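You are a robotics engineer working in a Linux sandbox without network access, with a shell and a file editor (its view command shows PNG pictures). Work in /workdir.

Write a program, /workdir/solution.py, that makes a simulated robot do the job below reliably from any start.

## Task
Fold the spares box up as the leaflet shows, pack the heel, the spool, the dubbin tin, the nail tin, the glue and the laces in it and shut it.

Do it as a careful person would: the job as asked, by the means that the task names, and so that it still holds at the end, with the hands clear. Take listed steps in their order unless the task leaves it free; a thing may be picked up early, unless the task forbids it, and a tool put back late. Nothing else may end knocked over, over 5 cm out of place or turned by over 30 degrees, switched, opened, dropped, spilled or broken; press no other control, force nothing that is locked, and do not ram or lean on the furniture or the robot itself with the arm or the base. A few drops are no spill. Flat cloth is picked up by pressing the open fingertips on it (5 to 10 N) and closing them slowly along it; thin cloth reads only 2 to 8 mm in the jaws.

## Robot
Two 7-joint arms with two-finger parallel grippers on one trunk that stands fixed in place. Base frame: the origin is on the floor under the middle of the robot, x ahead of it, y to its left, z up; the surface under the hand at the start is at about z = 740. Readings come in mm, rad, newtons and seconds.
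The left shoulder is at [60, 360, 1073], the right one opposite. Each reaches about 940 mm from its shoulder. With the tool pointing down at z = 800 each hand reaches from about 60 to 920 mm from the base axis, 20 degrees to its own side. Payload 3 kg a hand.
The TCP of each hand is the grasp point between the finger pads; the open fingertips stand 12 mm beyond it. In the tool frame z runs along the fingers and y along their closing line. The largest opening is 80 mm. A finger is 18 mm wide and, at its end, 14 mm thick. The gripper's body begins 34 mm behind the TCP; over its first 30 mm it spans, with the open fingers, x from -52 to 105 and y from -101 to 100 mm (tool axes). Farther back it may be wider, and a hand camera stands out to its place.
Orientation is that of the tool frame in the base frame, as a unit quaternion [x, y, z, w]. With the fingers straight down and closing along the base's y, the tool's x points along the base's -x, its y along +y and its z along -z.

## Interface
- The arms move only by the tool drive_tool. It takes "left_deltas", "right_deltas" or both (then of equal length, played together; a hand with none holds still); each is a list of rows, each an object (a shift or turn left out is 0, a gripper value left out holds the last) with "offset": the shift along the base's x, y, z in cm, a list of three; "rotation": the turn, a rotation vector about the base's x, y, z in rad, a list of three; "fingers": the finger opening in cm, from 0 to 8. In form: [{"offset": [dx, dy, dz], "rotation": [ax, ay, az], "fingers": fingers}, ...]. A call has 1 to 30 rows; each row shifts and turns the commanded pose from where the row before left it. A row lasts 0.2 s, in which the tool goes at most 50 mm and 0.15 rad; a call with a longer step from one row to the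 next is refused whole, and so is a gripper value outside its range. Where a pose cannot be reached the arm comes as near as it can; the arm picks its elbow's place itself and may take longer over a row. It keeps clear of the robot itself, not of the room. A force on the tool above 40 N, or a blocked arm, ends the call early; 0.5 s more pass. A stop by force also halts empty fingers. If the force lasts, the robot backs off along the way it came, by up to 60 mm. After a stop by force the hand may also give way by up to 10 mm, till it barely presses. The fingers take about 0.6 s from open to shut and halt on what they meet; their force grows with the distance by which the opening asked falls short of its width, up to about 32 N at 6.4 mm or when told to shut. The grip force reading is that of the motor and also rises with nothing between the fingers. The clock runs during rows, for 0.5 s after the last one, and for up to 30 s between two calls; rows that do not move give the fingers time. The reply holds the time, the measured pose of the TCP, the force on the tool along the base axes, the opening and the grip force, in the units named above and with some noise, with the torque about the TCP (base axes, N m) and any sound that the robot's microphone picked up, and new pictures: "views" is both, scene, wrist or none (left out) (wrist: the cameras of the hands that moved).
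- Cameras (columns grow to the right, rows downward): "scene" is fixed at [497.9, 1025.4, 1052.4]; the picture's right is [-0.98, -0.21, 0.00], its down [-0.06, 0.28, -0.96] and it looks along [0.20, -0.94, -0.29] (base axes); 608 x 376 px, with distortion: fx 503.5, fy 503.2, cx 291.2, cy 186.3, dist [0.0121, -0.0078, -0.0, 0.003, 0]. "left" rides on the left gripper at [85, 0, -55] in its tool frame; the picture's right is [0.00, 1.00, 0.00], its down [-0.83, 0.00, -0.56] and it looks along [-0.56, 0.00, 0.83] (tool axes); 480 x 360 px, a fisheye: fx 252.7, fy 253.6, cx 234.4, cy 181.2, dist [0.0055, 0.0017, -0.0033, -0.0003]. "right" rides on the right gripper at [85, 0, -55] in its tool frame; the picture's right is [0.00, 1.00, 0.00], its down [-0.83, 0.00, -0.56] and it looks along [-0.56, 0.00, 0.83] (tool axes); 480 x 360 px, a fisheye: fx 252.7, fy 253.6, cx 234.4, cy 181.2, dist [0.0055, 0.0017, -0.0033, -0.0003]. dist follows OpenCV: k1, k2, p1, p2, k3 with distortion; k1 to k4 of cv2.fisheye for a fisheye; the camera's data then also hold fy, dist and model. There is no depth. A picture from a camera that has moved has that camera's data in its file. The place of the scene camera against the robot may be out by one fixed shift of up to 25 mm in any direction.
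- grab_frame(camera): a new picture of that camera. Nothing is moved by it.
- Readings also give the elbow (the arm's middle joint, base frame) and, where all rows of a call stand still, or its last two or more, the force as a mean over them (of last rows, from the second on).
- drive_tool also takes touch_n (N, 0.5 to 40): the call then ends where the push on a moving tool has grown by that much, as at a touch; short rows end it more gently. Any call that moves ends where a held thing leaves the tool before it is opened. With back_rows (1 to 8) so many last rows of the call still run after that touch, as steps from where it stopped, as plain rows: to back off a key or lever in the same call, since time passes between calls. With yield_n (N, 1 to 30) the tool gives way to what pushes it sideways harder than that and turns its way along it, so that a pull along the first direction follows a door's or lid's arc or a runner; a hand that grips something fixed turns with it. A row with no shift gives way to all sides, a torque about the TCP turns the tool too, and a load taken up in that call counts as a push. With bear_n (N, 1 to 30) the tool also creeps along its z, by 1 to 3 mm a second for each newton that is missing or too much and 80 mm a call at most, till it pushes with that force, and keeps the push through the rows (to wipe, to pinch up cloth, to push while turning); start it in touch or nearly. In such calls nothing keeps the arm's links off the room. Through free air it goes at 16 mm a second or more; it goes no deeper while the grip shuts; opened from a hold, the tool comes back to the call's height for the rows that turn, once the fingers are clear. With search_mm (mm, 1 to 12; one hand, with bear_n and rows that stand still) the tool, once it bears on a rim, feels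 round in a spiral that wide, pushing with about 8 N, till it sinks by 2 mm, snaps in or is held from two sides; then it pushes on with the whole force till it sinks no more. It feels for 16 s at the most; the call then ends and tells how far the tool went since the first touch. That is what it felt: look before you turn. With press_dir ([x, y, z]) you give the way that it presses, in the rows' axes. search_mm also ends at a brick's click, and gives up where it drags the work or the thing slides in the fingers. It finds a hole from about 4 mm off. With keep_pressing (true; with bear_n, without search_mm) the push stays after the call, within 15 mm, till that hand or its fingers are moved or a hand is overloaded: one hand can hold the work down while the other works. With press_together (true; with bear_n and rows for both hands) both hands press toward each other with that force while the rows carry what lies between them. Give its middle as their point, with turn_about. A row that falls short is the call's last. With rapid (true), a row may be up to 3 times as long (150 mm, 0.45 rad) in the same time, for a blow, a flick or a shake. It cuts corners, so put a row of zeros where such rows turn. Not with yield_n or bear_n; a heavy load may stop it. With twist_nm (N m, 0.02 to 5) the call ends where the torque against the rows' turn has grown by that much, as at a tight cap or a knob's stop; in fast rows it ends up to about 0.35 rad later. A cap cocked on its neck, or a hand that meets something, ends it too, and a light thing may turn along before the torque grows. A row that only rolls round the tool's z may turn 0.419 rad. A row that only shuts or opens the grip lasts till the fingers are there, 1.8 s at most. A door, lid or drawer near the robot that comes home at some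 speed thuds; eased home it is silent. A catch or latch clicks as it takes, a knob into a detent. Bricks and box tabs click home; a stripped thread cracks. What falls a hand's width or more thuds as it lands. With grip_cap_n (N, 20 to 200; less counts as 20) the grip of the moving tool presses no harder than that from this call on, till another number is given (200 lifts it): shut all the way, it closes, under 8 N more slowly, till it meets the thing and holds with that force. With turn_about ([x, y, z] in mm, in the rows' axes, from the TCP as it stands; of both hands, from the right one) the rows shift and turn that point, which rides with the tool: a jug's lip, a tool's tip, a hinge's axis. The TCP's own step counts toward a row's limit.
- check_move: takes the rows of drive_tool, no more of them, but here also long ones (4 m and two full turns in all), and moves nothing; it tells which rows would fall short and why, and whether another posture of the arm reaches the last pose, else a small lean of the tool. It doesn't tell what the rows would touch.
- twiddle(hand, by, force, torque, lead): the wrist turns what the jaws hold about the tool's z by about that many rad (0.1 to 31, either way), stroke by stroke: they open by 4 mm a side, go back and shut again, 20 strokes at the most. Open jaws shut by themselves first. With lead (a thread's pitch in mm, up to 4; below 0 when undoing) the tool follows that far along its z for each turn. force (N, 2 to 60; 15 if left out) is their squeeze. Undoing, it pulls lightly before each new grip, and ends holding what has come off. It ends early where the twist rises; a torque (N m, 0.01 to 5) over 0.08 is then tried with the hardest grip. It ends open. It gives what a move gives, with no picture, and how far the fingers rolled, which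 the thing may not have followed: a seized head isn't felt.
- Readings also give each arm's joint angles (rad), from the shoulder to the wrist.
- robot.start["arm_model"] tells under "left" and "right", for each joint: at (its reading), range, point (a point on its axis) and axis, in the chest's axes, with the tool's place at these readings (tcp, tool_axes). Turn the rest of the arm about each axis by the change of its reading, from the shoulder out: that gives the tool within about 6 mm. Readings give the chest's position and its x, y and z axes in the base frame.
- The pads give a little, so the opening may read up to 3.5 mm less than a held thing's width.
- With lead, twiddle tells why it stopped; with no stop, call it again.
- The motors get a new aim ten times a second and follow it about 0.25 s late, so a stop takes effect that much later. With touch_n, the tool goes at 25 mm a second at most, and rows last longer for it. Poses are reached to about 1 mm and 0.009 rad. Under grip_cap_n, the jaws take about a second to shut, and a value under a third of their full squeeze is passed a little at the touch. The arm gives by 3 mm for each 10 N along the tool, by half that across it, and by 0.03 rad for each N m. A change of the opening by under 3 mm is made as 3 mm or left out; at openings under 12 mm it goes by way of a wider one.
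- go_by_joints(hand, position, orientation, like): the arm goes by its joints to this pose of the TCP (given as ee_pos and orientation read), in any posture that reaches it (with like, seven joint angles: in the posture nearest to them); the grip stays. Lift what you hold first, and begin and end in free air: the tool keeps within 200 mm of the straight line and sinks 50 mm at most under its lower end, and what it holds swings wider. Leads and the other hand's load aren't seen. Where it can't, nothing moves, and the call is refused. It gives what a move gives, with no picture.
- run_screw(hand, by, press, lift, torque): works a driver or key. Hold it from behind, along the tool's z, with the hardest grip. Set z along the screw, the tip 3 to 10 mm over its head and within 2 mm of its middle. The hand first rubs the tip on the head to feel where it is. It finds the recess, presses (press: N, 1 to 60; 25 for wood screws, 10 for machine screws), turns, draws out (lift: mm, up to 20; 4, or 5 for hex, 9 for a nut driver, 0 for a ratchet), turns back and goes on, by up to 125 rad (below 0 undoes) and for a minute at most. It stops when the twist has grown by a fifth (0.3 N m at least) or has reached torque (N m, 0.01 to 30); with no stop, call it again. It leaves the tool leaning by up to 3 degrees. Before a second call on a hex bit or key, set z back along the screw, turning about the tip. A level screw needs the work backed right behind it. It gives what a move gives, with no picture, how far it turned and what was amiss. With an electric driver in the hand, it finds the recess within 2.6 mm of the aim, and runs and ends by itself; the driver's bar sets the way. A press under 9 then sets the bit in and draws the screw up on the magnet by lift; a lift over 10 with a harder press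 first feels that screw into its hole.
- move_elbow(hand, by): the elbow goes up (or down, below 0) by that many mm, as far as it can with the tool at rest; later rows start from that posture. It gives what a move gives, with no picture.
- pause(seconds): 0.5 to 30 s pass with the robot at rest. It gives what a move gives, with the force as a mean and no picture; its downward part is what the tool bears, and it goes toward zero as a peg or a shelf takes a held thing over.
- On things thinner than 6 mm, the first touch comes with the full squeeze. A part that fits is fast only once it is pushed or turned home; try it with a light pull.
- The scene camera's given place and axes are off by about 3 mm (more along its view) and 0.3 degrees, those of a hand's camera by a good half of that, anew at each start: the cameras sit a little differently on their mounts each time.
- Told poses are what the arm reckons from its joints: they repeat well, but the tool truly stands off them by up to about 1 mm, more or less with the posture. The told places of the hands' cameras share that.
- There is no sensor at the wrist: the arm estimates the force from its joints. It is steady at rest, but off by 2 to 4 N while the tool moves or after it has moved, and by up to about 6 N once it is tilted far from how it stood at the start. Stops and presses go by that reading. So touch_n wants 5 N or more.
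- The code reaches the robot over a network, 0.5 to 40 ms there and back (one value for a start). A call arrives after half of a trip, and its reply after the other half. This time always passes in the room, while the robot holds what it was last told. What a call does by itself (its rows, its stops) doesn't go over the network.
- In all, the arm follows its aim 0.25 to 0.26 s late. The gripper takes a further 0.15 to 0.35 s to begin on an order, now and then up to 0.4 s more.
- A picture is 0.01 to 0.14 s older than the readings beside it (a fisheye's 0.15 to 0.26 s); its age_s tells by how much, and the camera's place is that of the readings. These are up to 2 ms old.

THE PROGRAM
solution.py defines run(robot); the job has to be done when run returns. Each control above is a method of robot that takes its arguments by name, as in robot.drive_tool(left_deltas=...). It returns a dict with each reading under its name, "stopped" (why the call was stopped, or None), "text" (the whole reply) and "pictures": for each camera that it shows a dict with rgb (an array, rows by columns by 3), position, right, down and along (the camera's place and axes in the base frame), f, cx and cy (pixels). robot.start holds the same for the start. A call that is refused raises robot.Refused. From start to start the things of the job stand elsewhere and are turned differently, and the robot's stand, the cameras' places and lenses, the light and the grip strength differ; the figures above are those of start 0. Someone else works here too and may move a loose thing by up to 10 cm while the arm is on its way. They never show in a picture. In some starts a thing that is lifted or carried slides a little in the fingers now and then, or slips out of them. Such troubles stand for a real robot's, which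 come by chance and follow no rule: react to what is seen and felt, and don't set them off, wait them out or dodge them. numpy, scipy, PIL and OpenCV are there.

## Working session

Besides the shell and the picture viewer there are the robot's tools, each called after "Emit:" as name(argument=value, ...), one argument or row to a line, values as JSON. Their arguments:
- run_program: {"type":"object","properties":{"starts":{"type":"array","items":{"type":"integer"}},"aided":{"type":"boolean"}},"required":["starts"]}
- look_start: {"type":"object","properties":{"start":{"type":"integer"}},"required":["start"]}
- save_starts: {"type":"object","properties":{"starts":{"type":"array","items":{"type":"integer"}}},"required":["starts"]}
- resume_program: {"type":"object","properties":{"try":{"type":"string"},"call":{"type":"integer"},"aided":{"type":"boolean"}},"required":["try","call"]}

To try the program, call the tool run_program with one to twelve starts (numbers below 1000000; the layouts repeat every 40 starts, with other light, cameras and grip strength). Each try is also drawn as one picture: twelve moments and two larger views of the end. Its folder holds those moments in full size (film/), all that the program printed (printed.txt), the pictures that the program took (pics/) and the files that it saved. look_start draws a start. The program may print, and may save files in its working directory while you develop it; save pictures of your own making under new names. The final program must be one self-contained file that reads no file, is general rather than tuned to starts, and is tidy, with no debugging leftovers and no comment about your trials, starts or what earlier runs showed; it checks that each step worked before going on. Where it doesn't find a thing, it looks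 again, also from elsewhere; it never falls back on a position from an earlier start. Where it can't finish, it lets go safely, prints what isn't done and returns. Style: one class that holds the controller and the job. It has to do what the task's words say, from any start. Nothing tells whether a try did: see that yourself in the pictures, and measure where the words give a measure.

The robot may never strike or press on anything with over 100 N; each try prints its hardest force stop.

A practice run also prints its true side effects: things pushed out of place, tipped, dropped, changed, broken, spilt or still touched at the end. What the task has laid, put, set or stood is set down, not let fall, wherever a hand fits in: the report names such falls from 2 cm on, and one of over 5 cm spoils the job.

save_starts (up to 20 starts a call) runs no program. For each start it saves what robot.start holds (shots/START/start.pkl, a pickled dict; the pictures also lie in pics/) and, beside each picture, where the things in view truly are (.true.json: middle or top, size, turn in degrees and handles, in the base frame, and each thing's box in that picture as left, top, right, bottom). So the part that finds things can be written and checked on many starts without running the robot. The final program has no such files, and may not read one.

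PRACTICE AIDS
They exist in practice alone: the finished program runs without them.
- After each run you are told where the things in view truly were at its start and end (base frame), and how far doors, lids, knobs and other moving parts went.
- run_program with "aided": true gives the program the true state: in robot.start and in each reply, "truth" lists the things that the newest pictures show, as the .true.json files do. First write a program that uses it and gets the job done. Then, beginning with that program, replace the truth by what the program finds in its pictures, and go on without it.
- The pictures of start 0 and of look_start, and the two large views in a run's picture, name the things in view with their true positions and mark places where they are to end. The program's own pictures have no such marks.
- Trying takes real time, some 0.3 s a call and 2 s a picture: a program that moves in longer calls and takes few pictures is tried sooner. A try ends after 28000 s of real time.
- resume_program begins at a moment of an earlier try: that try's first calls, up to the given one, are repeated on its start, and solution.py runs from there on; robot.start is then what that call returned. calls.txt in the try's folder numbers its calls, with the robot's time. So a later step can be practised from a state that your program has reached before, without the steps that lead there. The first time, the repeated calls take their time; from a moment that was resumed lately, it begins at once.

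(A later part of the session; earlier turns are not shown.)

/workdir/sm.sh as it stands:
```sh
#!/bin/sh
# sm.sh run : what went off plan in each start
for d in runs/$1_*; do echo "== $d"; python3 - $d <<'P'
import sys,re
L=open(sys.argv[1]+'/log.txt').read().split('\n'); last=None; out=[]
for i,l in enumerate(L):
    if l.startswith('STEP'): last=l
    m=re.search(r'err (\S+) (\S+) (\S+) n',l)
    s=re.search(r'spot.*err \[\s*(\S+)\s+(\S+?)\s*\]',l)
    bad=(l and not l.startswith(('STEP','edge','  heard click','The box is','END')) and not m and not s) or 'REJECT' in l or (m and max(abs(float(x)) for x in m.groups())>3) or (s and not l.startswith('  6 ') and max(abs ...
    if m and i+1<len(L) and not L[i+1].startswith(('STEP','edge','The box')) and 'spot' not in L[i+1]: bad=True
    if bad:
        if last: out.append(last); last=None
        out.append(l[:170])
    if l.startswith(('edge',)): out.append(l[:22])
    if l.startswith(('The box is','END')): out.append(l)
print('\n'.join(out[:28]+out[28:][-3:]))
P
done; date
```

Emit:
run_program(
  starts=[0,10,39,23,2,14,26,27,33,38],
  aided=true,
)

```text
start 0: the program ran to its end; ended at 875 s after 441 calls; force stops 0; side effects: none; picture: runs/063_start0/film.png
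truly, at the start (base frame, mm): spares box middle [654.0, 224.0, 742.0], turned -6.0 degrees; heel middle [839.0, -29.0, 748.0], turned 179.0 degrees; spares box inside top [655.0, 226.0, 743.0], turned -6.0 degrees; spool middle [715.0, -176.0, 751.0], turned -136.0 degrees; dubbin tin middle [596.0, -39.0, 748.0], turned -50.0 degrees; nail tin middle [746.0, -87.0, 748.0], turned -70.0 degrees; glue middle [499.0, -44.0, 749.0], turned 115.0 degrees; laces middle [620.0, -133.0, 749.0], turned -130.0 degrees; spares box back wall middle [666.0, 337.0, 742.0], turned to -0.1 degrees (shut 90.0, open 0.0); spares box left back ear middle [528.0, 350.0, 742.0], turned to -0.0 degrees (shut 90.0, open 0.0); spares box left side middle [517.0, 238.0, 742.0], turned to -0.0 degrees (shut 90.0, open 0.0); spares box lid middle [677.0, 445.0, 742.0], turned to 0.1 degrees (shut 90.0, open 0.0); spares box left lid wing middle [550.0, 461.0, 742.0], turned to 0.0 degrees (shut 90.0, open 0.0); spares box right back ear middle [803.0, 322.0, 742.0], turned to -0.0 degrees (shut 90.0, open 0.0); spares box front wall middle [643.0, 112.0, 742.0], turned to 0.0 degrees (shut 90.0, open 0.0); spares box left front ear middle [506.0, 126.0, 742.0], turned to 0.0 degrees (shut 90.0, open 0.0)
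truly, at the end (base frame, mm): spares box middle [583.0, 1.0, 741.0], turned 0.0 degrees; spares box wall top middle [582.0, -83.0, 795.0], turned to 85.8 degrees (shut 90.0, open 0.0); spares box front wall middle [582.0, -86.0, 768.0], turned to 89.5 degrees (shut 90.0, open 0.0); spares box inner wall middle [582.0, -79.0, 769.0], turned to 93.4 degrees (shut 90.0, open 0.0); spares box lid middle [583.0, 8.0, 792.0], turned to 94.2 degrees (shut 90.0, open 0.0); spares box left side middle [471.0, 1.0, 768.0], turned to 89.6 degrees (shut 90.0, open 0.0); spares box right side middle [694.0, 0.0, 768.0], turned to 89.6 degrees (shut 90.0, open 0.0); suede eraser middle [612.0, -432.0, 757.0], turned -90.0 degrees; spares box back wall middle [583.0, 88.0, 768.0], turned to 87.8 degrees (shut 90.0, open 0.0); cream jar middle [522.0, -447.0, 763.0], turned -90.0 degrees; leaflet middle [936.0, 318.0, 873.0], turned -91.0 degrees; welt brush middle [522.0, -552.0, 759.0], turned -90.0 degrees
truly, parts that move: spares box back wall turns from 90 (shut) to 0 (open) degrees: -0.1 at the start, -1.4 to 90.6 on the way, 87.8 at the end; spares box left back ear turns from 90 (shut) to 0 (open) degrees: -0 at the start, -0 to 164.2 on the way, 89.7 at the end; spares box left side turns from 90 (shut) to 0 (open) degrees: -0 at the start, -0.2 to 92 on the way, 89.6 at the end; spares box lid turns from 90 (shut) to 0 (open) degrees: 0.1 at the start, -1.4 to 94.2 on the way, 94.2 at the end; spares box left lid wing turns from 90 (shut) to 0 (open) degrees: 0 at the start, 0 to 164.9 on the way, 94.7 at the end; spares box right back ear turns from 90 (shut) to 0 (open) degrees: -0 at the start, -0 to 164.9 on the way, 89.7 at the end; spares box front wall turns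 from 90 (shut) to 0 (open) degrees: 0 at the start, 0 to 90.5 on the way, 89.5 at the end; spares box left front ear turns from 90 (shut) to 0 (open) degrees: 0 at the start, -0.1 to 165 on the way, 89.6 at the end

start 10: the program ran to its end; ended at 871 s after 432 calls; force stops 0; side effects: none; picture: runs/063_start10/film.png
truly, at the start (base frame, mm): spares box middle [665.0, 183.0, 741.0], turned -12.0 degrees; heel middle [859.0, -88.0, 748.0], turned 102.0 degrees; spares box inside top [665.0, 184.0, 743.0], turned -12.0 degrees; spool middle [670.0, -173.0, 751.0], turned -138.0 degrees; dubbin tin middle [484.0, 56.0, 750.0], turned 47.0 degrees; nail tin middle [504.0, -50.0, 748.0], turned 55.0 degrees; glue middle [588.0, -130.0, 749.0], turned 91.0 degrees; laces middle [690.0, 10.0, 752.0], turned -142.0 degrees; spares box left back ear middle [552.0, 321.0, 741.0], turned to 0.0 degrees (shut 90.0, open 0.0); spares box back wall middle [687.0, 294.0, 741.0], turned to -0.0 degrees (shut 90.0, open 0.0); spares box left side middle [529.0, 211.0, 741.0], turned to -0.0 degrees (shut 90.0, open 0.0); spares box left lid wing middle [585.0, 429.0, 741.0], turned to 0.0 degrees (shut 90.0, open 0.0); suede eraser middle [612.0, -432.0, 757.0], turned -90.0 degrees; cream jar middle [522.0, -447.0, 763.0], turned -90.0 degrees; spares box lid middle [709.0, 399.0, 741.0], turned to 0.0 degrees (shut 90.0, open 0.0); spares box left front ear middle [507.0, 100.0, 741.0], turned to -0.0 degrees (shut 90.0, open 0.0)
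truly, at the end (base frame, mm): spares box middle [584.0, 3.0, 741.0], turned 0.0 degrees; spares box wall top middle [584.0, -81.0, 795.0], turned to 84.5 degrees (shut 90.0, open 0.0); spares box front wall middle [584.0, -84.0, 768.0], turned to 89.5 degrees (shut 90.0, open 0.0); spares box inner wall middle [584.0, -77.0, 769.0], turned to 94.7 degrees (shut 90.0, open 0.0); spares box lid middle [583.0, 10.0, 792.0], turned to 94.1 degrees (shut 90.0, open 0.0); spares box left lid wing middle [478.0, 6.0, 771.0], turned to 94.9 degrees (shut 90.0, open 0.0); spares box left side middle [472.0, 2.0, 768.0], turned to 89.6 degrees (shut 90.0, open 0.0); spares box right side middle [695.0, 3.0, 768.0], turned to 89.6 degrees (shut 90.0, open 0.0); suede eraser middle [612.0, -432.0, 757.0], turned -90.0 degrees; spares box back wall middle [583.0, 90.0, 768.0], turned to 87.8 degrees (shut 90.0, open 0.0); cream jar middle [522.0, -447.0, 763.0], turned -90.0 degrees; welt brush middle [522.0, -552.0, 759.0], turned -90.0 degrees
truly, parts that move: spares box left back ear turns from 90 (shut) to 0 (open) degrees: 0 at the start, 0 to 164.7 on the way, 89.8 at the end; spares box back wall turns from 90 (shut) to 0 (open) degrees: -0 at the start, -0.8 to 90.6 on the way, 87.8 at the end; spares box left side turns from 90 (shut) to 0 (open) degrees: -0 at the start, -0.8 to 92 on the way, 89.6 at the end; spares box left lid wing turns from 90 (shut) to 0 (open) degrees: 0 at the start, 0 to 164.9 on the way, 94.9 at the end; spares box lid turns from 90 (shut) to 0 (open) degrees: 0 at the start, -1.4 to 94.1 on the way, 94.1 at the end; spares box left front ear turns from 90 (shut) to 0 (open) degrees: -0 at the start, -0.1 to 165.4 on the way, 89.6 at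 the end; spares box front wall turns from 90 (shut) to 0 (open) degrees: -0 at the start, -0 to 90.5 on the way, 89.5 at the end; spares box inner wall turns from 90 (shut) to 0 (open) degrees: 0 at the start, 0 to 110.9 on the way, 94.7 at the end

start 39: the program ran to its end; ended at 801 s after 398 calls; force stops 0; side effects: none; picture: runs/063_start39/film.png
truly, at the start (base frame, mm): spares box middle [605.0, 193.0, 741.0], turned 0.0 degrees; heel middle [717.0, -171.0, 748.0], turned 58.0 degrees; spares box inside top [605.0, 194.0, 743.0], turned 0.0 degrees; spool middle [716.0, -68.0, 751.0], turned -69.0 degrees; dubbin tin middle [438.0, 26.0, 748.0], turned 28.0 degrees; nail tin middle [527.0, -93.0, 748.0], turned 9.0 degrees; glue middle [525.0, 52.0, 752.0], turned -106.0 degrees; laces middle [459.0, -163.0, 749.0], turned 24.0 degrees; spares box right side middle [743.0, 193.0, 741.0], turned to 0.0 degrees (shut 90.0, open 0.0); spares box back wall middle [604.0, 306.0, 741.0], turned to -0.0 degrees (shut 90.0, open 0.0); spares box right back ear middle [742.0, 306.0, 741.0], turned to 0.0 degrees (shut 90.0, open 0.0); suede eraser middle [562.0, -432.0, 757.0], turned -90.0 degrees; spares box front wall middle [605.0, 79.0, 741.0], turned to -0.0 degrees (shut 90.0, open 0.0); spares box right front ear middle [743.0, 81.0, 741.0], turned to 0.0 degrees (shut 90.0, open 0.0); spares box wall top middle [606.0, 49.0, 741.0], turned to 0.0 degrees (shut 90.0, open 0.0); cream jar middle [472.0, -447.0, 763.0], turned -90.0 degrees
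truly, at the end (base frame, mm): spares box middle [561.0, -3.0, 741.0], turned 0.0 degrees; spares box wall top middle [561.0, -86.0, 795.0], turned to 87.3 degrees (shut 90.0, open 0.0); spares box front wall middle [561.0, -90.0, 768.0], turned to 89.5 degrees (shut 90.0, open 0.0); spares box inner wall middle [561.0, -83.0, 769.0], turned to 92.0 degrees (shut 90.0, open 0.0); spares box lid middle [561.0, 4.0, 792.0], turned to 94.3 degrees (shut 90.0, open 0.0); spares box right side middle [673.0, -4.0, 768.0], turned to 89.6 degrees (shut 90.0, open 0.0); spares box left side middle [450.0, -2.0, 768.0], turned to 89.6 degrees (shut 90.0, open 0.0); suede eraser middle [562.0, -432.0, 757.0], turned -90.0 degrees; spares box back wall middle [562.0, 85.0, 768.0], turned to 87.8 degrees (shut 90.0, open 0.0); cream jar middle [472.0, -447.0, 763.0], turned -90.0 degrees; welt brush middle [472.0, -552.0, 759.0], turned -90.0 degrees; leaflet middle [949.0, 323.0, 873.0], turned -93.0 degrees
truly, parts that move: spares box right side turns from 90 (shut) to 0 (open) degrees: 0 at the start, -0.2 to 92 on the way, 89.6 at the end; spares box back wall turns from 90 (shut) to 0 (open) degrees: -0 at the start, -0.7 to 90.6 on the way, 87.8 at the end; spares box right back ear turns from 90 (shut) to 0 (open) degrees: 0 at the start, 0 to 166.3 on the way, 89.7 at the end; spares box front wall turns from 90 (shut) to 0 (open) degrees: -0 at the start, -0 to 90.5 on the way, 89.5 at the end; spares box right front ear turns from 90 (shut) to 0 (open) degrees: 0 at the start, 0 to 165.7 on the way, 89.6 at the end; spares box wall top turns from 90 (shut) to 0 (open) degrees: 0 at the start, 0 to 98.6 on the way, 87.3 at the end; spares box left back ear turns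 from 90 (shut) to 0 (open) degrees: 0 at the start, 0 to 165 on the way, 89.7 at the end; spares box left side turns from 90 (shut) to 0 (open) degrees: 0 at the start, -0.2 to 91.4 on the way, 89.6 at the end

start 23: the program ran to its end; ended at 913 s after 461 calls; force stops 0; side effects: none; picture: runs/063_start23/film.png
truly, at the start (base frame, mm): spares box middle [653.0, 227.0, 741.0], turned -13.0 degrees; heel middle [831.0, 53.0, 748.0], turned -44.0 degrees; spares box inside top [654.0, 228.0, 743.0], turned -13.0 degrees; spool middle [687.0, -47.0, 751.0], turned 152.0 degrees; dubbin tin middle [567.0, -162.0, 748.0], turned -65.0 degrees; nail tin middle [870.0, -120.0, 748.0], turned 149.0 degrees; glue middle [595.0, 29.0, 751.0], turned -162.0 degrees; laces middle [693.0, -106.0, 749.0], turned 175.0 degrees; spares box left side middle [519.0, 258.0, 741.0], turned to 0.0 degrees (shut 90.0, open 0.0); spares box left front ear middle [493.0, 148.0, 741.0], turned to -0.0 degrees (shut 90.0, open 0.0); spares box front wall middle [628.0, 116.0, 741.0], turned to -0.0 degrees (shut 90.0, open 0.0); spares box wall top middle [621.0, 87.0, 741.0], turned to -0.0 degrees (shut 90.0, open 0.0); spares box left back ear middle [544.0, 368.0, 741.0], turned to 0.0 degrees (shut 90.0, open 0.0); spares box inner wall middle [614.0, 59.0, 741.0], turned to -0.0 degrees (shut 90.0, open 0.0); spares box back wall middle [679.0, 337.0, 741.0], turned to -0.0 degrees (shut 90.0, open 0.0); suede eraser middle [612.0, -432.0, 757.0], turned -90.0 degrees
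truly, at the end (base frame, mm): spares box wall top middle [584.0, -84.0, 795.0], turned to 84.5 degrees (shut 90.0, open 0.0); spares box front wall middle [584.0, -88.0, 768.0], turned to 89.5 degrees (shut 90.0, open 0.0); spares box inner wall middle [584.0, -81.0, 769.0], turned to 94.7 degrees (shut 90.0, open 0.0); spares box lid middle [584.0, 6.0, 792.0], turned to 94.1 degrees (shut 90.0, open 0.0); spares box left lid wing middle [479.0, 4.0, 771.0], turned to 94.4 degrees (shut 90.0, open 0.0); spares box right side middle [696.0, -1.0, 768.0], turned to 89.6 degrees (shut 90.0, open 0.0); spares box left side middle [472.0, 0.0, 768.0], turned to 89.6 degrees (shut 90.0, open 0.0); suede eraser middle [612.0, -432.0, 757.0], turned -90.0 degrees; spares box back wall middle [584.0, 87.0, 768.0], turned to 87.8 degrees (shut 90.0, open 0.0); cream jar middle [522.0, -447.0, 763.0], turned -90.0 degrees; welt brush middle [522.0, -552.0, 759.0], turned -90.0 degrees; leaflet middle [989.0, 276.0, 873.0], turned -87.0 degrees
truly, parts that move: spares box left side turns from 90 (shut) to 0 (open) degrees: 0 at the start, -0.4 to 92 on the way, 89.6 at the end; spares box left front ear turns from 90 (shut) to 0 (open) degrees: -0 at the start, -0 to 165.3 on the way, 89.6 at the end; spares box front wall turns from 90 (shut) to 0 (open) degrees: -0 at the start, -0 to 90.5 on the way, 89.5 at the end; spares box wall top turns from 90 (shut) to 0 (open) degrees: -0 at the start, -0 to 98.1 on the way, 84.5 at the end; spares box left back ear turns from 90 (shut) to 0 (open) degrees: 0 at the start, 0 to 164.4 on the way, 89.8 at the end; spares box inner wall turns from 90 (shut) to 0 (open) degrees: -0 at the start, -0 to 111.6 on the way, 94.7 at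 the end; spares box back wall turns from 90 (shut) to 0 (open) degrees: -0 at the start, -0.9 to 90.6 on the way, 87.8 at the end; spares box left lid wing turns from 90 (shut) to 0 (open) degrees: 0 at the start, 0 to 164 on the way, 94.4 at the end

start 2: the program ran to its end; ended at 812 s after 407 calls; force stops 0; side effects: none; picture: runs/063_start2/film.png
truly, at the start (base frame, mm): spares box middle [638.0, 190.0, 741.0], turned -3.0 degrees; heel middle [700.0, -196.0, 748.0], turned 104.0 degrees; spares box inside top [638.0, 192.0, 743.0], turned -3.0 degrees; spool middle [783.0, -52.0, 751.0], turned 60.0 degrees; dubbin tin middle [645.0, -68.0, 748.0], turned -85.0 degrees; nail tin middle [513.0, -176.0, 748.0], turned 118.0 degrees; glue middle [781.0, -219.0, 749.0], turned -147.0 degrees; laces middle [599.0, -238.0, 749.0], turned -120.0 degrees; spares box left back ear middle [505.0, 309.0, 741.0], turned to 0.0 degrees (shut 90.0, open 0.0); spares box back wall middle [643.0, 303.0, 741.0], turned to -0.0 degrees (shut 90.0, open 0.0); spares box left side middle [500.0, 197.0, 741.0], turned to 0.0 degrees (shut 90.0, open 0.0); spares box left lid wing middle [521.0, 421.0, 741.0], turned to 0.0 degrees (shut 90.0, open 0.0); spares box lid middle [648.0, 411.0, 741.0], turned to 0.0 degrees (shut 90.0, open 0.0); spares box left front ear middle [495.0, 84.0, 741.0], turned to -0.0 degrees (shut 90.0, open 0.0); spares box front wall middle [633.0, 77.0, 741.0], turned to -0.0 degrees (shut 90.0, open 0.0); spares box right back ear middle [781.0, 296.0, 741.0], turned to 0.0 degrees (shut 90.0, open 0.0)
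truly, at the end (base frame, mm): spares box wall top middle [586.0, -85.0, 795.0], turned to 85.2 degrees (shut 90.0, open 0.0); spares box front wall middle [586.0, -88.0, 768.0], turned to 89.5 degrees (shut 90.0, open 0.0); spares box inner wall middle [586.0, -81.0, 769.0], turned to 94.0 degrees (shut 90.0, open 0.0); spares box lid middle [585.0, 5.0, 792.0], turned to 94.2 degrees (shut 90.0, open 0.0); spares box left side middle [474.0, -2.0, 768.0], turned to 89.6 degrees (shut 90.0, open 0.0); spares box right side middle [697.0, -1.0, 768.0], turned to 89.6 degrees (shut 90.0, open 0.0); spares box back wall middle [585.0, 86.0, 768.0], turned to 87.7 degrees (shut 90.0, open 0.0); suede eraser middle [612.0, -582.0, 757.0], turned -90.0 degrees
truly, parts that move: spares box left back ear turns from 90 (shut) to 0 (open) degrees: 0 at the start, 0 to 166.6 on the way, 89.5 at the end; spares box back wall turns from 90 (shut) to 0 (open) degrees: -0 at the start, -1 to 90.6 on the way, 87.7 at the end; spares box left side turns from 90 (shut) to 0 (open) degrees: 0 at the start, -0.8 to 92 on the way, 89.6 at the end; spares box left lid wing turns from 90 (shut) to 0 (open) degrees: 0 at the start, -0.1 to 165.5 on the way, 95.2 at the end; spares box lid turns from 90 (shut) to 0 (open) degrees: 0 at the start, -1.4 to 94.2 on the way, 94.2 at the end; spares box left front ear turns from 90 (shut) to 0 (open) degrees: -0 at the start, -0.1 to 164.1 on the way, 89.6 at the end; spares box front wall turns from 90 (shut) to 0 (open) degrees: -0 at the start, -0 to 90.5 on the way, 89.5 at the end; spares box right back ear turns from 90 (shut) to 0 (open) degrees: 0 at the start, 0 to 167.4 on the way, 89.5 at the end

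start 14: the program ran to its end; ended at 853 s after 424 calls; force stops 0; side effects: none; picture: runs/063_start14/film.png
truly, at the start (base frame, mm): spares box middle [535.0, 218.0, 742.0], turned 18.0 degrees; heel middle [721.0, -3.0, 748.0], turned -27.0 degrees; spares box inside top [535.0, 220.0, 743.0], turned 18.0 degrees; spool middle [620.0, -23.0, 751.0], turned 33.0 degrees; dubbin tin middle [505.0, -100.0, 748.0], turned -10.0 degrees; nail tin middle [740.0, -171.0, 748.0], turned 27.0 degrees; glue middle [467.0, -200.0, 749.0], turned 14.0 degrees; laces middle [411.0, -52.0, 749.0], turned 147.0 degrees; spares box back wall middle [501.0, 326.0, 742.0], turned to -0.1 degrees (shut 90.0, open 0.0); spares box left side middle [404.0, 176.0, 742.0], turned to -0.0 degrees (shut 90.0, open 0.0); spares box front wall middle [570.0, 111.0, 742.0], turned to 0.0 degrees (shut 90.0, open 0.0); spares box left back ear middle [370.0, 283.0, 742.0], turned to -0.0 degrees (shut 90.0, open 0.0); spares box wall top middle [579.0, 82.0, 742.0], turned to -0.0 degrees (shut 90.0, open 0.0); spares box left front ear middle [439.0, 69.0, 742.0], turned to 0.0 degrees (shut 90.0, open 0.0); spares box right side middle [667.0, 261.0, 742.0], turned to -0.0 degrees (shut 90.0, open 0.0); spares box right back ear middle [632.0, 368.0, 742.0], turned to -0.0 degrees (shut 90.0, open 0.0)
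truly, at the end (base frame, mm): spares box middle [531.0, -4.0, 741.0], turned 0.0 degrees; spares box wall top middle [531.0, -87.0, 795.0], turned to 85.3 degrees (shut 90.0, open 0.0); spares box front wall middle [531.0, -90.0, 768.0], turned to 89.5 degrees (shut 90.0, open 0.0); spares box lid middle [531.0, 3.0, 792.0], turned to 94.2 degrees (shut 90.0, open 0.0); spares box right side middle [643.0, -4.0, 768.0], turned to 89.6 degrees (shut 90.0, open 0.0); spares box left lid wing middle [426.0, 1.0, 771.0], turned to 95.2 degrees (shut 90.0, open 0.0); spares box left side middle [420.0, -3.0, 768.0], turned to 89.6 degrees (shut 90.0, open 0.0); spares box back wall middle [532.0, 84.0, 768.0], turned to 87.8 degrees (shut 90.0, open 0.0); suede eraser middle [512.0, -482.0, 757.0], turned -90.0 degrees; cream jar middle [422.0, -497.0, 763.0], turned -90.0 degrees; leaflet middle [911.0, 263.0, 873.0], turned -93.0 degrees
truly, parts that move: spares box back wall turns from 90 (shut) to 0 (open) degrees: -0.1 at the start, -0.9 to 90.6 on the way, 87.8 at the end; spares box left side turns from 90 (shut) to 0 (open) degrees: -0 at the start, -0.1 to 92 on the way, 89.6 at the end; spares box front wall turns from 90 (shut) to 0 (open) degrees: 0 at the start, -0.1 to 90.5 on the way, 89.5 at the end; spares box left back ear turns from 90 (shut) to 0 (open) degrees: -0 at the start, -0 to 166.3 on the way, 89.8 at the end; spares box wall top turns from 90 (shut) to 0 (open) degrees: -0 at the start, -0.1 to 98.6 on the way, 85.3 at the end; spares box left front ear turns from 90 (shut) to 0 (open) degrees: 0 at the start, 0 to 165 on the way, 89.6 at the end; spares box right side turns from 90 (shut) to 0 (open) degrees: -0 at the start, -0.2 to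 92 on the way, 89.6 at the end; spares box right back ear turns from 90 (shut) to 0 (open) degrees: -0 at the start, -0 to 167.6 on the way, 89.8 at the end

start 26: the program ran to its end; ended at 847 s after 421 calls; force stops 0; side effects: none; picture: runs/063_start26/film.png
truly, at the start (base frame, mm): spares box middle [590.0, 222.0, 741.0], turned 25.0 degrees; heel middle [816.0, -10.0, 748.0], turned -87.0 degrees; spares box inside top [589.0, 224.0, 743.0], turned 25.0 degrees; spool middle [556.0, -157.0, 751.0], turned 5.0 degrees; dubbin tin middle [577.0, -54.0, 748.0], turned -130.0 degrees; nail tin middle [735.0, -14.0, 748.0], turned -12.0 degrees; glue middle [693.0, -164.0, 749.0], turned 177.0 degrees; laces middle [468.0, -58.0, 749.0], turned -113.0 degrees; spares box back wall middle [542.0, 325.0, 741.0], turned to -0.0 degrees (shut 90.0, open 0.0); spares box left side middle [465.0, 163.0, 741.0], turned to 0.0 degrees (shut 90.0, open 0.0); spares box left back ear middle [417.0, 265.0, 741.0], turned to 0.0 degrees (shut 90.0, open 0.0); spares box right side middle [715.0, 281.0, 741.0], turned to 0.0 degrees (shut 90.0, open 0.0); spares box front wall middle [638.0, 120.0, 741.0], turned to -0.0 degrees (shut 90.0, open 0.0); spares box right back ear middle [667.0, 383.0, 741.0], turned to 0.0 degrees (shut 90.0, open 0.0); spares box lid middle [496.0, 422.0, 741.0], turned to -0.0 degrees (shut 90.0, open 0.0); spares box wall top middle [651.0, 93.0, 741.0], turned to -0.0 degrees (shut 90.0, open 0.0)
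truly, at the end (base frame, mm): spares box wall top middle [561.0, -85.0, 795.0], turned to 86.0 degrees (shut 90.0, open 0.0); spares box front wall middle [561.0, -89.0, 768.0], turned to 89.5 degrees (shut 90.0, open 0.0); spares box inner wall middle [561.0, -82.0, 769.0], turned to 93.2 degrees (shut 90.0, open 0.0); spares box lid middle [562.0, 5.0, 792.0], turned to 94.2 degrees (shut 90.0, open 0.0); spares box right side middle [673.0, -2.0, 768.0], turned to 89.6 degrees (shut 90.0, open 0.0); spares box left side middle [450.0, -1.0, 768.0], turned to 89.6 degrees (shut 90.0, open 0.0); spares box back wall middle [562.0, 86.0, 768.0], turned to 87.8 degrees (shut 90.0, open 0.0); suede eraser middle [562.0, -482.0, 757.0], turned -90.0 degrees; cream jar middle [472.0, -497.0, 763.0], turned -90.0 degrees; leaflet middle [931.0, 307.0, 873.0], turned -89.0 degrees
truly, parts that move: spares box back wall turns from 90 (shut) to 0 (open) degrees: -0 at the start, -0.5 to 90.6 on the way, 87.8 at the end; spares box left side turns from 90 (shut) to 0 (open) degrees: 0 at the start, -0.1 to 92 on the way, 89.6 at the end; spares box left back ear turns from 90 (shut) to 0 (open) degrees: 0 at the start, 0 to 164.8 on the way, 89.8 at the end; spares box right side turns from 90 (shut) to 0 (open) degrees: 0 at the start, -0.2 to 92 on the way, 89.6 at the end; spares box front wall turns from 90 (shut) to 0 (open) degrees: -0 at the start, -0 to 90.5 on the way, 89.5 at the end; spares box right back ear turns from 90 (shut) to 0 (open) degrees: 0 at the start, 0 to 165.2 on the way, 89.8 at the end; spares box lid turns from 90 (shut) to 0 (open) degrees: -0 at the start, -1.5 to 94.2 on the way, 94.2 at the end; spares box wall top turns from 90 (shut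) to 0 (open) degrees: -0 at the start, -0 to 98.6 on the way, 86 at the end

start 27: the program ran to its end; ended at 855 s after 433 calls; force stops 0; side effects: none; picture: runs/063_start27/film.png
truly, at the start (base frame, mm): spares box middle [529.0, 229.0, 742.0], turned -5.0 degrees; heel middle [652.0, -299.0, 748.0], turned 159.0 degrees; spares box inside top [529.0, 231.0, 743.0], turned -5.0 degrees; spool middle [466.0, -178.0, 751.0], turned 87.0 degrees; dubbin tin middle [641.0, -100.0, 748.0], turned 37.0 degrees; nail tin middle [497.0, -57.0, 748.0], turned -31.0 degrees; glue middle [443.0, -266.0, 749.0], turned -7.0 degrees; laces middle [849.0, -151.0, 749.0], turned 102.0 degrees; spares box right side middle [667.0, 217.0, 742.0], turned to -0.0 degrees (shut 90.0, open 0.0); spares box front wall middle [520.0, 116.0, 742.0], turned to 0.0 degrees (shut 90.0, open 0.0); spares box back wall middle [539.0, 342.0, 742.0], turned to -0.1 degrees (shut 90.0, open 0.0); spares box wall top middle [517.0, 86.0, 742.0], turned to -0.0 degrees (shut 90.0, open 0.0); spares box right front ear middle [658.0, 105.0, 742.0], turned to 0.0 degrees (shut 90.0, open 0.0); spares box right back ear middle [676.0, 330.0, 742.0], turned to -0.0 degrees (shut 90.0, open 0.0); spares box inner wall middle [515.0, 57.0, 742.0], turned to 0.0 degrees (shut 90.0, open 0.0); spares box left side middle [392.0, 240.0, 742.0], turned to -0.0 degrees (shut 90.0, open 0.0)
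truly, at the end (base frame, mm): spares box wall top middle [486.0, -84.0, 795.0], turned to 84.2 degrees (shut 90.0, open 0.0); spares box front wall middle [486.0, -87.0, 768.0], turned to 89.5 degrees (shut 90.0, open 0.0); spares box inner wall middle [486.0, -80.0, 769.0], turned to 95.0 degrees (shut 90.0, open 0.0); spares box lid middle [486.0, 7.0, 792.0], turned to 93.7 degrees (shut 90.0, open 0.0); spares box left lid wing middle [381.0, 4.0, 772.0], turned to 95.3 degrees (shut 90.0, open 0.0); spares box left side middle [374.0, 0.0, 768.0], turned to 89.5 degrees (shut 90.0, open 0.0); spares box right side middle [597.0, 0.0, 768.0], turned to 89.5 degrees (shut 90.0, open 0.0); spares box back wall middle [486.0, 87.0, 768.0], turned to 87.7 degrees (shut 90.0, open 0.0); leaflet middle [860.0, 220.0, 873.0], turned -83.0 degrees; suede eraser middle [512.0, -582.0, 757.0], turned -90.0 degrees
truly, parts that move: spares box right side turns from 90 (shut) to 0 (open) degrees: -0 at the start, -0.1 to 92 on the way, 89.5 at the end; spares box front wall turns from 90 (shut) to 0 (open) degrees: 0 at the start, 0 to 90.5 on the way, 89.5 at the end; spares box back wall turns from 90 (shut) to 0 (open) degrees: -0.1 at the start, -0.4 to 90.6 on the way, 87.7 at the end; spares box wall top turns from 90 (shut) to 0 (open) degrees: -0 at the start, -0 to 98.5 on the way, 84.2 at the end; spares box right front ear turns from 90 (shut) to 0 (open) degrees: 0 at the start, 0 to 165.7 on the way, 89.6 at the end; spares box right back ear turns from 90 (shut) to 0 (open) degrees: -0 at the start, -0 to 165.6 on the way, 89.8 at the end; spares box inner wall turns from 90 (shut) to 0 (open) degrees: 0 at the start, 0 to 109 on the way, 95 at the end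; spares box left side turns from 90 (shut) to 0 (open) degrees: -0 at the start, -0.2 to 91.4 on the way, 89.5 at the end

start 33: the program ran to its end; ended at 628 s after 322 calls; force stops 5, the hardest at 43 N; side effects: none; picture: runs/063_start33/film.png
truly, at the start (base frame, mm): spares box middle [515.0, 254.0, 741.0], turned 22.0 degrees; heel middle [732.0, -119.0, 748.0], turned -96.0 degrees; spares box inside top [515.0, 256.0, 743.0], turned 22.0 degrees; spool middle [410.0, -225.0, 751.0], turned 27.0 degrees; dubbin tin middle [408.0, -36.0, 748.0], turned -145.0 degrees; nail tin middle [552.0, -18.0, 748.0], turned -46.0 degrees; glue middle [597.0, -96.0, 749.0], turned 172.0 degrees; laces middle [488.0, -142.0, 749.0], turned -60.0 degrees; spares box back wall middle [473.0, 359.0, 741.0], turned to -0.0 degrees (shut 90.0, open 0.0); spares box left side middle [387.0, 203.0, 741.0], turned to 0.0 degrees (shut 90.0, open 0.0); spares box inner wall middle [580.0, 94.0, 741.0], turned to -0.0 degrees (shut 90.0, open 0.0); spares box left back ear middle [345.0, 307.0, 741.0], turned to 0.0 degrees (shut 90.0, open 0.0); spares box front wall middle [558.0, 149.0, 741.0], turned to -0.0 degrees (shut 90.0, open 0.0); spares box left front ear middle [429.0, 98.0, 741.0], turned to -0.0 degrees (shut 90.0, open 0.0); spares box wall top middle [569.0, 121.0, 741.0], turned to -0.0 degrees (shut 90.0, open 0.0); suede eraser middle [512.0, -482.0, 757.0], turned -90.0 degrees
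truly, at the end (base frame, mm): spares box middle [560.0, 152.0, 741.0], turned 16.0 degrees; heel middle [732.0, -119.0, 748.0], turned -96.0 degrees; spares box inside top [560.0, 154.0, 743.0], turned 16.0 degrees; spool middle [410.0, -225.0, 751.0], turned 27.0 degrees; dubbin tin middle [671.0, -251.0, 748.0], turned -149.0 degrees; nail tin middle [751.0, -252.0, 748.0], turned -50.0 degrees; glue middle [600.0, -246.0, 749.0], turned 90.0 degrees; laces middle [491.0, -246.0, 749.0], turned -89.0 degrees; spares box inner wall middle [587.0, 58.0, 804.0], turned to 43.8 degrees (shut 90.0, open 0.0); spares box wall top middle [593.0, 37.0, 786.0], turned to 51.3 degrees (shut 90.0, open 0.0); spares box left front ear middle [479.0, 43.0, 781.0], turned to 91.8 degrees (shut 90.0, open 0.0); spares box front wall middle [589.0, 52.0, 762.0], turned to 50.2 degrees (shut 90.0, open 0.0); spares box lid flap middle [471.0, 464.0, 742.0], turned to 0.0 degrees (shut 90.0, open 0.0); spares box right front ear middle [681.0, 98.0, 780.0], turned to 86.8 degrees (shut 90.0, open 0.0); spares box right lid wing middle [621.0, 403.0, 742.0], turned to 0.1 degrees (shut 90.0, open 0.0); spares box lid middle [499.0, 365.0, 741.0], turned to -0.0 degrees (shut 90.0, open 0.0)
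truly, parts that move: spares box back wall turns from 90 (shut) to 0 (open) degrees: -0 at the start, -0.6 to 2.6 on the way, 0 at the end; spares box left side turns from 90 (shut) to 0 (open) degrees: 0 at the start, -0.2 to 90.4 on the way, 53.2 at the end; spares box inner wall turns from 90 (shut) to 0 (open) degrees: -0 at the start, -0 to 89.1 on the way, 43.8 at the end; spares box left back ear turns from 90 (shut) to 0 (open) degrees: 0 at the start, 0 to 165.7 on the way, 95.2 at the end; spares box front wall turns from 90 (shut) to 0 (open) degrees: -0 at the start, -0 to 91.3 on the way, 50.2 at the end; spares box left front ear turns from 90 (shut) to 0 (open) degrees: -0 at the start, -0 to 163.2 on the way, 91.8 at the end; spares box wall top turns from 90 (shut) to 0 (open) degrees: -0 at the start, -0 to 98.4 on the way, 51.3 at the end; spares box lid turns from 90 (shut) to 0 (open) degrees: -0 at the start, -0.1 to -0 on the way, -0 at the end

start 38: the program ran to its end; ended at 820 s after 403 calls; force stops 0; side effects: none; picture: runs/063_start38/film.png
truly, at the start (base frame, mm): spares box middle [507.0, 212.0, 741.0], turned 1.0 degrees; heel middle [467.0, -140.0, 748.0], turned -30.0 degrees; spares box inside top [507.0, 214.0, 743.0], turned 1.0 degrees; spool middle [611.0, -97.0, 751.0], turned -90.0 degrees; dubbin tin middle [479.0, -48.0, 748.0], turned 2.0 degrees; nail tin middle [785.0, -158.0, 748.0], turned -133.0 degrees; glue middle [400.0, -223.0, 749.0], turned 149.0 degrees; laces middle [494.0, -232.0, 749.0], turned 61.0 degrees; spares box front wall middle [509.0, 99.0, 741.0], turned to -0.0 degrees (shut 90.0, open 0.0); spares box wall top middle [510.0, 69.0, 741.0], turned to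 -0.0 degrees (shut 90.0, open 0.0); spares box inner wall middle [510.0, 39.0, 741.0], turned to -0.0 degrees (shut 90.0, open 0.0); spares box left side middle [369.0, 209.0, 741.0], turned to 0.0 degrees (shut 90.0, open 0.0); spares box left front ear middle [371.0, 97.0, 741.0], turned to -0.0 degrees (shut 90.0, open 0.0); spares box right side middle [645.0, 214.0, 741.0], turned to 0.0 degrees (shut 90.0, open 0.0); spares box right front ear middle [647.0, 102.0, 741.0], turned to -0.0 degrees (shut 90.0, open 0.0); spares box back wall middle [505.0, 325.0, 741.0], turned to -0.0 degrees (shut 90.0, open 0.0)
truly, at the end (base frame, mm): spares box middle [451.0, -1.0, 741.0], turned 0.0 degrees; spares box wall top middle [451.0, -85.0, 795.0], turned to 83.6 degrees (shut 90.0, open 0.0); spares box front wall middle [451.0, -88.0, 768.0], turned to 89.5 degrees (shut 90.0, open 0.0); spares box inner wall middle [451.0, -81.0, 769.0], turned to 95.6 degrees (shut 90.0, open 0.0); spares box lid middle [451.0, 6.0, 792.0], turned to 94.0 degrees (shut 90.0, open 0.0); spares box right side middle [562.0, -1.0, 768.0], turned to 89.5 degrees (shut 90.0, open 0.0); spares box left side middle [339.0, -1.0, 768.0], turned to 89.5 degrees (shut 90.0, open 0.0); spares box back wall middle [450.0, 86.0, 768.0], turned to 87.7 degrees (shut 90.0, open 0.0); suede eraser middle [462.0, -482.0, 757.0], turned -90.0 degrees; cream jar middle [372.0, -497.0, 763.0], turned -90.0 degrees; leaflet middle [834.0, 204.0, 873.0], turned -97.0 degrees
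truly, parts that move: spares box front wall turns from 90 (shut) to 0 (open) degrees: -0 at the start, -0 to 90.5 on the way, 89.5 at the end; spares box wall top turns from 90 (shut) to 0 (open) degrees: -0 at the start, -0 to 98.2 on the way, 83.6 at the end; spares box inner wall turns from 90 (shut) to 0 (open) degrees: -0 at the start, -0 to 111.4 on the way, 95.6 at the end; spares box left side turns from 90 (shut) to 0 (open) degrees: 0 at the start, -0.1 to 92 on the way, 89.5 at the end; spares box left front ear turns from 90 (shut) to 0 (open) degrees: -0 at the start, -0 to 165 on the way, 89.6 at the end; spares box right side turns from 90 (shut) to 0 (open) degrees: 0 at the start, 0 to 92 on the way, 89.5 at the end; spares box right front ear turns from 90 (shut) to 0 (open) degrees: -0 at the start, -0 to 166.1 on the way, 89.6 at the end; spares box back wall turns from 90 (shut) to 0 (open) degrees: -0 at the start, -0.8 to 90.6 on the way, 87.7 at the end
```

```bash
cd /workdir && ./sm.sh 063 | grep -v "squeeze_front stopped in row . (right hand): the held\|STEP lock" | cut -c1-135
```

```text
== runs/063_start0
edge 446.0 leaflet 842
STEP slide the blank 61
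74 114s box 597 109 -0.2 err -0.8 -0.7 -0.2 n231 m0.22 
STEP slide the blank 88
104 166s box 560 109 0.1 err -0.9 -1.0 0.1 n233 m0.20 NFE=15 NBE=14
STEP fold the near wing 257
271 542s box 561 -2 -0.6 err -0.7 -0.7 0.4 n219 m0.29 FW=90(90) WT=80(87) IW=99(92) BW=15 NS=89 NFE=90(90) NBE=93 FS=89 FFE=90(90) FBE=
The box is folded, packed and shut.
END 875s cpu 11s
== runs/063_start10
edge 448.0 leaflet 910
STEP slide the blank 61
74 121s box 600 110 -0.1 err -0.6 -0.2 -0.1 n231 m0.22 
STEP slide the blank 87
102 171s box 560 111 -0.0 err -0.9 0.7 -0.0 n230 m0.21 NFE=16 NBE=15
  STOP call 218 roll_front stopped in row 9 (right hand): the held thing left the tool; the commanded pose is now the measured one
The box is folded, packed and shut.
END 871s cpu 10s
== runs/063_start14
edge 350.0 leaflet 809
STEP slide the blank 74
89 146s box 534 194 13.8 err 0.4 0.3 -0.2 n198 m0.18 
103 170s box 526 109 0.2 err 0.2 0.4 0.2 n229 m0.16 
The box is folded, packed and shut.
END 853s cpu 11s
== runs/063_start2
edge 450.0 leaflet 902
  withdraw 23 RuntimeError('a finger landed on something beside the dubbin tin')
STEP slide the blank 60
73 111s box 602 108 0.3 err 0.5 -0.8 0.3 n231 m0.20 
STEP slide the blank 86
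100 158s box 560 108 0.1 err 0.8 -1.6 0.1 n231 m0.18 NFE=15 NBE=13
  STOP call 216 roll_front stopped in row 9 (right hand): the held thing left the tool; the commanded pose is now the measured one
The box is folded, packed and shut.
END 812s cpu 10s
== runs/063_start23
edge 448.0 leaflet 890
STEP slide the blank 61
74 124s box 600 110 0.0 err -0.6 -0.2 0.0 n231 m0.18 
STEP slide the blank 89
103 175s box 561 111 0.1 err -0.4 -0.4 0.1 n232 m0.21 NFE=16 NBE=14
  MISS call 254 right 15 every row is in reach
  MISS call 256 right 16 every row is in reach
While trying to lock the front wall: the right hand fell short of its pose
  withdraw 257 RuntimeError('the right hand fell short of its pose')
The box is folded, packed and shut.
END 913s cpu 11s
== runs/063_start26
edge 400.0 leaflet 840
  withdraw 50 RuntimeError('the nail tin was not between the fingers')
STEP slide the blank 74
88 136s box 561 109 0.0 err -0.0 -0.2 0.0 n231 m0.22 
  STOP call 215 roll_front stopped in row 9 (right hand): the held thing left the tool; the commanded pose is now the measured one
The box is folded, packed and shut.
END 847s cpu 11s
== runs/063_start27
edge 350.0 leaflet 741
  withdraw 23 RuntimeError('a finger landed on something beside the dubbin tin')
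STEP slide the blank 61
75 115s box 502 110 -0.2 err -0.1 -0.2 -0.2 n230 m0.26 
  STOP call 204 roll_front stopped in row 9 (right hand): the held thing left the tool; the commanded pose is now the measured one
STEP raise the back wall 289
  STOP call 323 pack stopped in row 17 (right hand): the held thing left the tool; the commanded pose is now the measured one
  withdraw 323 RuntimeError('the glue slipped out')
The box is folded, packed and shut.
END 855s cpu 11s
== runs/063_start33
edge 352.0 leaflet 739
STEP slide the blank 61
76 126s box 515 227 17.6 err 0.9 1.0 -0.4 n190 m0.17 
91 153s box 503 111 -0.1 err 1.9 0.5 -0.1 n230 m0.24 
  STOP call 222 squeeze_front stopped in row 3 (right hand): the force on the tool passed its limit at 40 N (the readings are from afte
While trying to lock the front wall: stopped in row 3 (right hand): the force on the tool passed its limit at 40 N (the readings are fr
  withdraw 222 RuntimeError('stopped in row 3 (right hand): the force on the tool passed its limit at 40 N (the readings are 
232 462s box 498 122 -2.6 err 1.2 0.6 0.4 n225 m0.24 FW=50(52) WT=46(55) IW=54(21) NS=55 NFE=86(85) NBE=93 FS=50 FFE=83(85) FBE=99
  STOP call 248 squeeze_front stopped in row 14 (right hand): the force on the tool passed its limit at 41 N (the readings are from aft
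While trying to lock the front wall: stopped in row 14 (right hand): the force on the tool passed its limit at 41 N (the readings are f
  withdraw 248 RuntimeError('stopped in row 14 (right hand): the force on the tool passed its limit at 41 N (the readings are
259 513s box 523 132 4.2 err 1.7 0.5 0.2 n227 m0.17 FW=51(52) WT=45(43) IW=54(45) NS=50 NFE=86(85) NBE=93 FS=53 FFE=83(85) FBE=100
  STOP call 269 roll_front stopped in row 12 (right hand): the force on the tool passed its limit at 40 N (the readings are from after 
While trying to lock the front wall: stopped in row 12 (right hand): the force on the tool passed its limit at 40 N (the readings are f
  withdraw 269 RuntimeError('stopped in row 12 (right hand): the force on the tool passed its limit at 40 N (the readings are
279 549s box 530 142 6.1 err 1.4 0.6 0.1 n228 m0.16 FW=50(52) WT=44(43) IW=54(36) NS=54 NFE=86(85) NBE=93 FS=54 FFE=83(85) FBE=99
  STOP call 290 roll_front stopped in row 5 (right hand): the force on the tool passed its limit at 43 N (the readings are from after t
While trying to lock the front wall: stopped in row 5 (right hand): the force on the tool passed its limit at 43 N (the readings are fr
  withdraw 290 RuntimeError('stopped in row 5 (right hand): the force on the tool passed its limit at 43 N (the readings are 
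300 587s box 541 148 9.0 err 1.6 0.8 0.0 n231 m0.18 FW=49(50) WT=43(51) IW=53(44) NS=49 NFE=86(91) NBE=94 FS=57 FFE=83(86) FBE=99
  STOP call 312 squeeze_front stopped in row 3 (right hand): the force on the tool passed its limit at 41 N (the readings are from afte
While trying to lock the front wall: stopped in row 3 (right hand): the force on the tool passed its limit at 41 N (the readings are fr
  withdraw 312 RuntimeError('stopped in row 3 (right hand): the force on the tool passed its limit at 41 N (the readings are 
322 628s box 561 152 15.9 err 1.2 0.3 -0.1 n241 m0.16 FW=49(50) WT=44(51) IW=53(44) NS=49 NFE=85(92) NBE=94 FS=57 FFE=84(87) FBE=99
Stopped: couldn't lock the front wall. Not done: fold the box, pack the heel, pack the glue, pack the laces, pack the dubbin tin, pack 
  withdraw 322 RuntimeError("couldn't lock the front wall")
END 628s cpu 9s
== runs/063_start38
edge 302.0 leaflet 716
STEP slide the blank 48
63 100s box 476 109 0.1 err 0.8 -0.6 0.1 n230 m0.14 
  STOP call 194 roll_front stopped in row 9 (right hand): the held thing left the tool; the commanded pose is now the measured one
  STOP call 195 squeeze_front stopped in row 10 (right hand): the held thing left the tool; the commanded pose is now the measured one
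The box is folded, packed and shut.
END 820s cpu 10s
== runs/063_start39
edge 398.0 leaflet 848
STEP slide the blank 61
74 115s box 558 110 0.2 err -0.9 0.3 0.2 n231 m0.18 
  STOP call 208 squeeze_front stopped in row 10 (right hand): the held thing left the tool; the commanded pose is now the measured one
The box is folded, packed and shut.
END 801s cpu 10s
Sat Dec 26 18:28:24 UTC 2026
```

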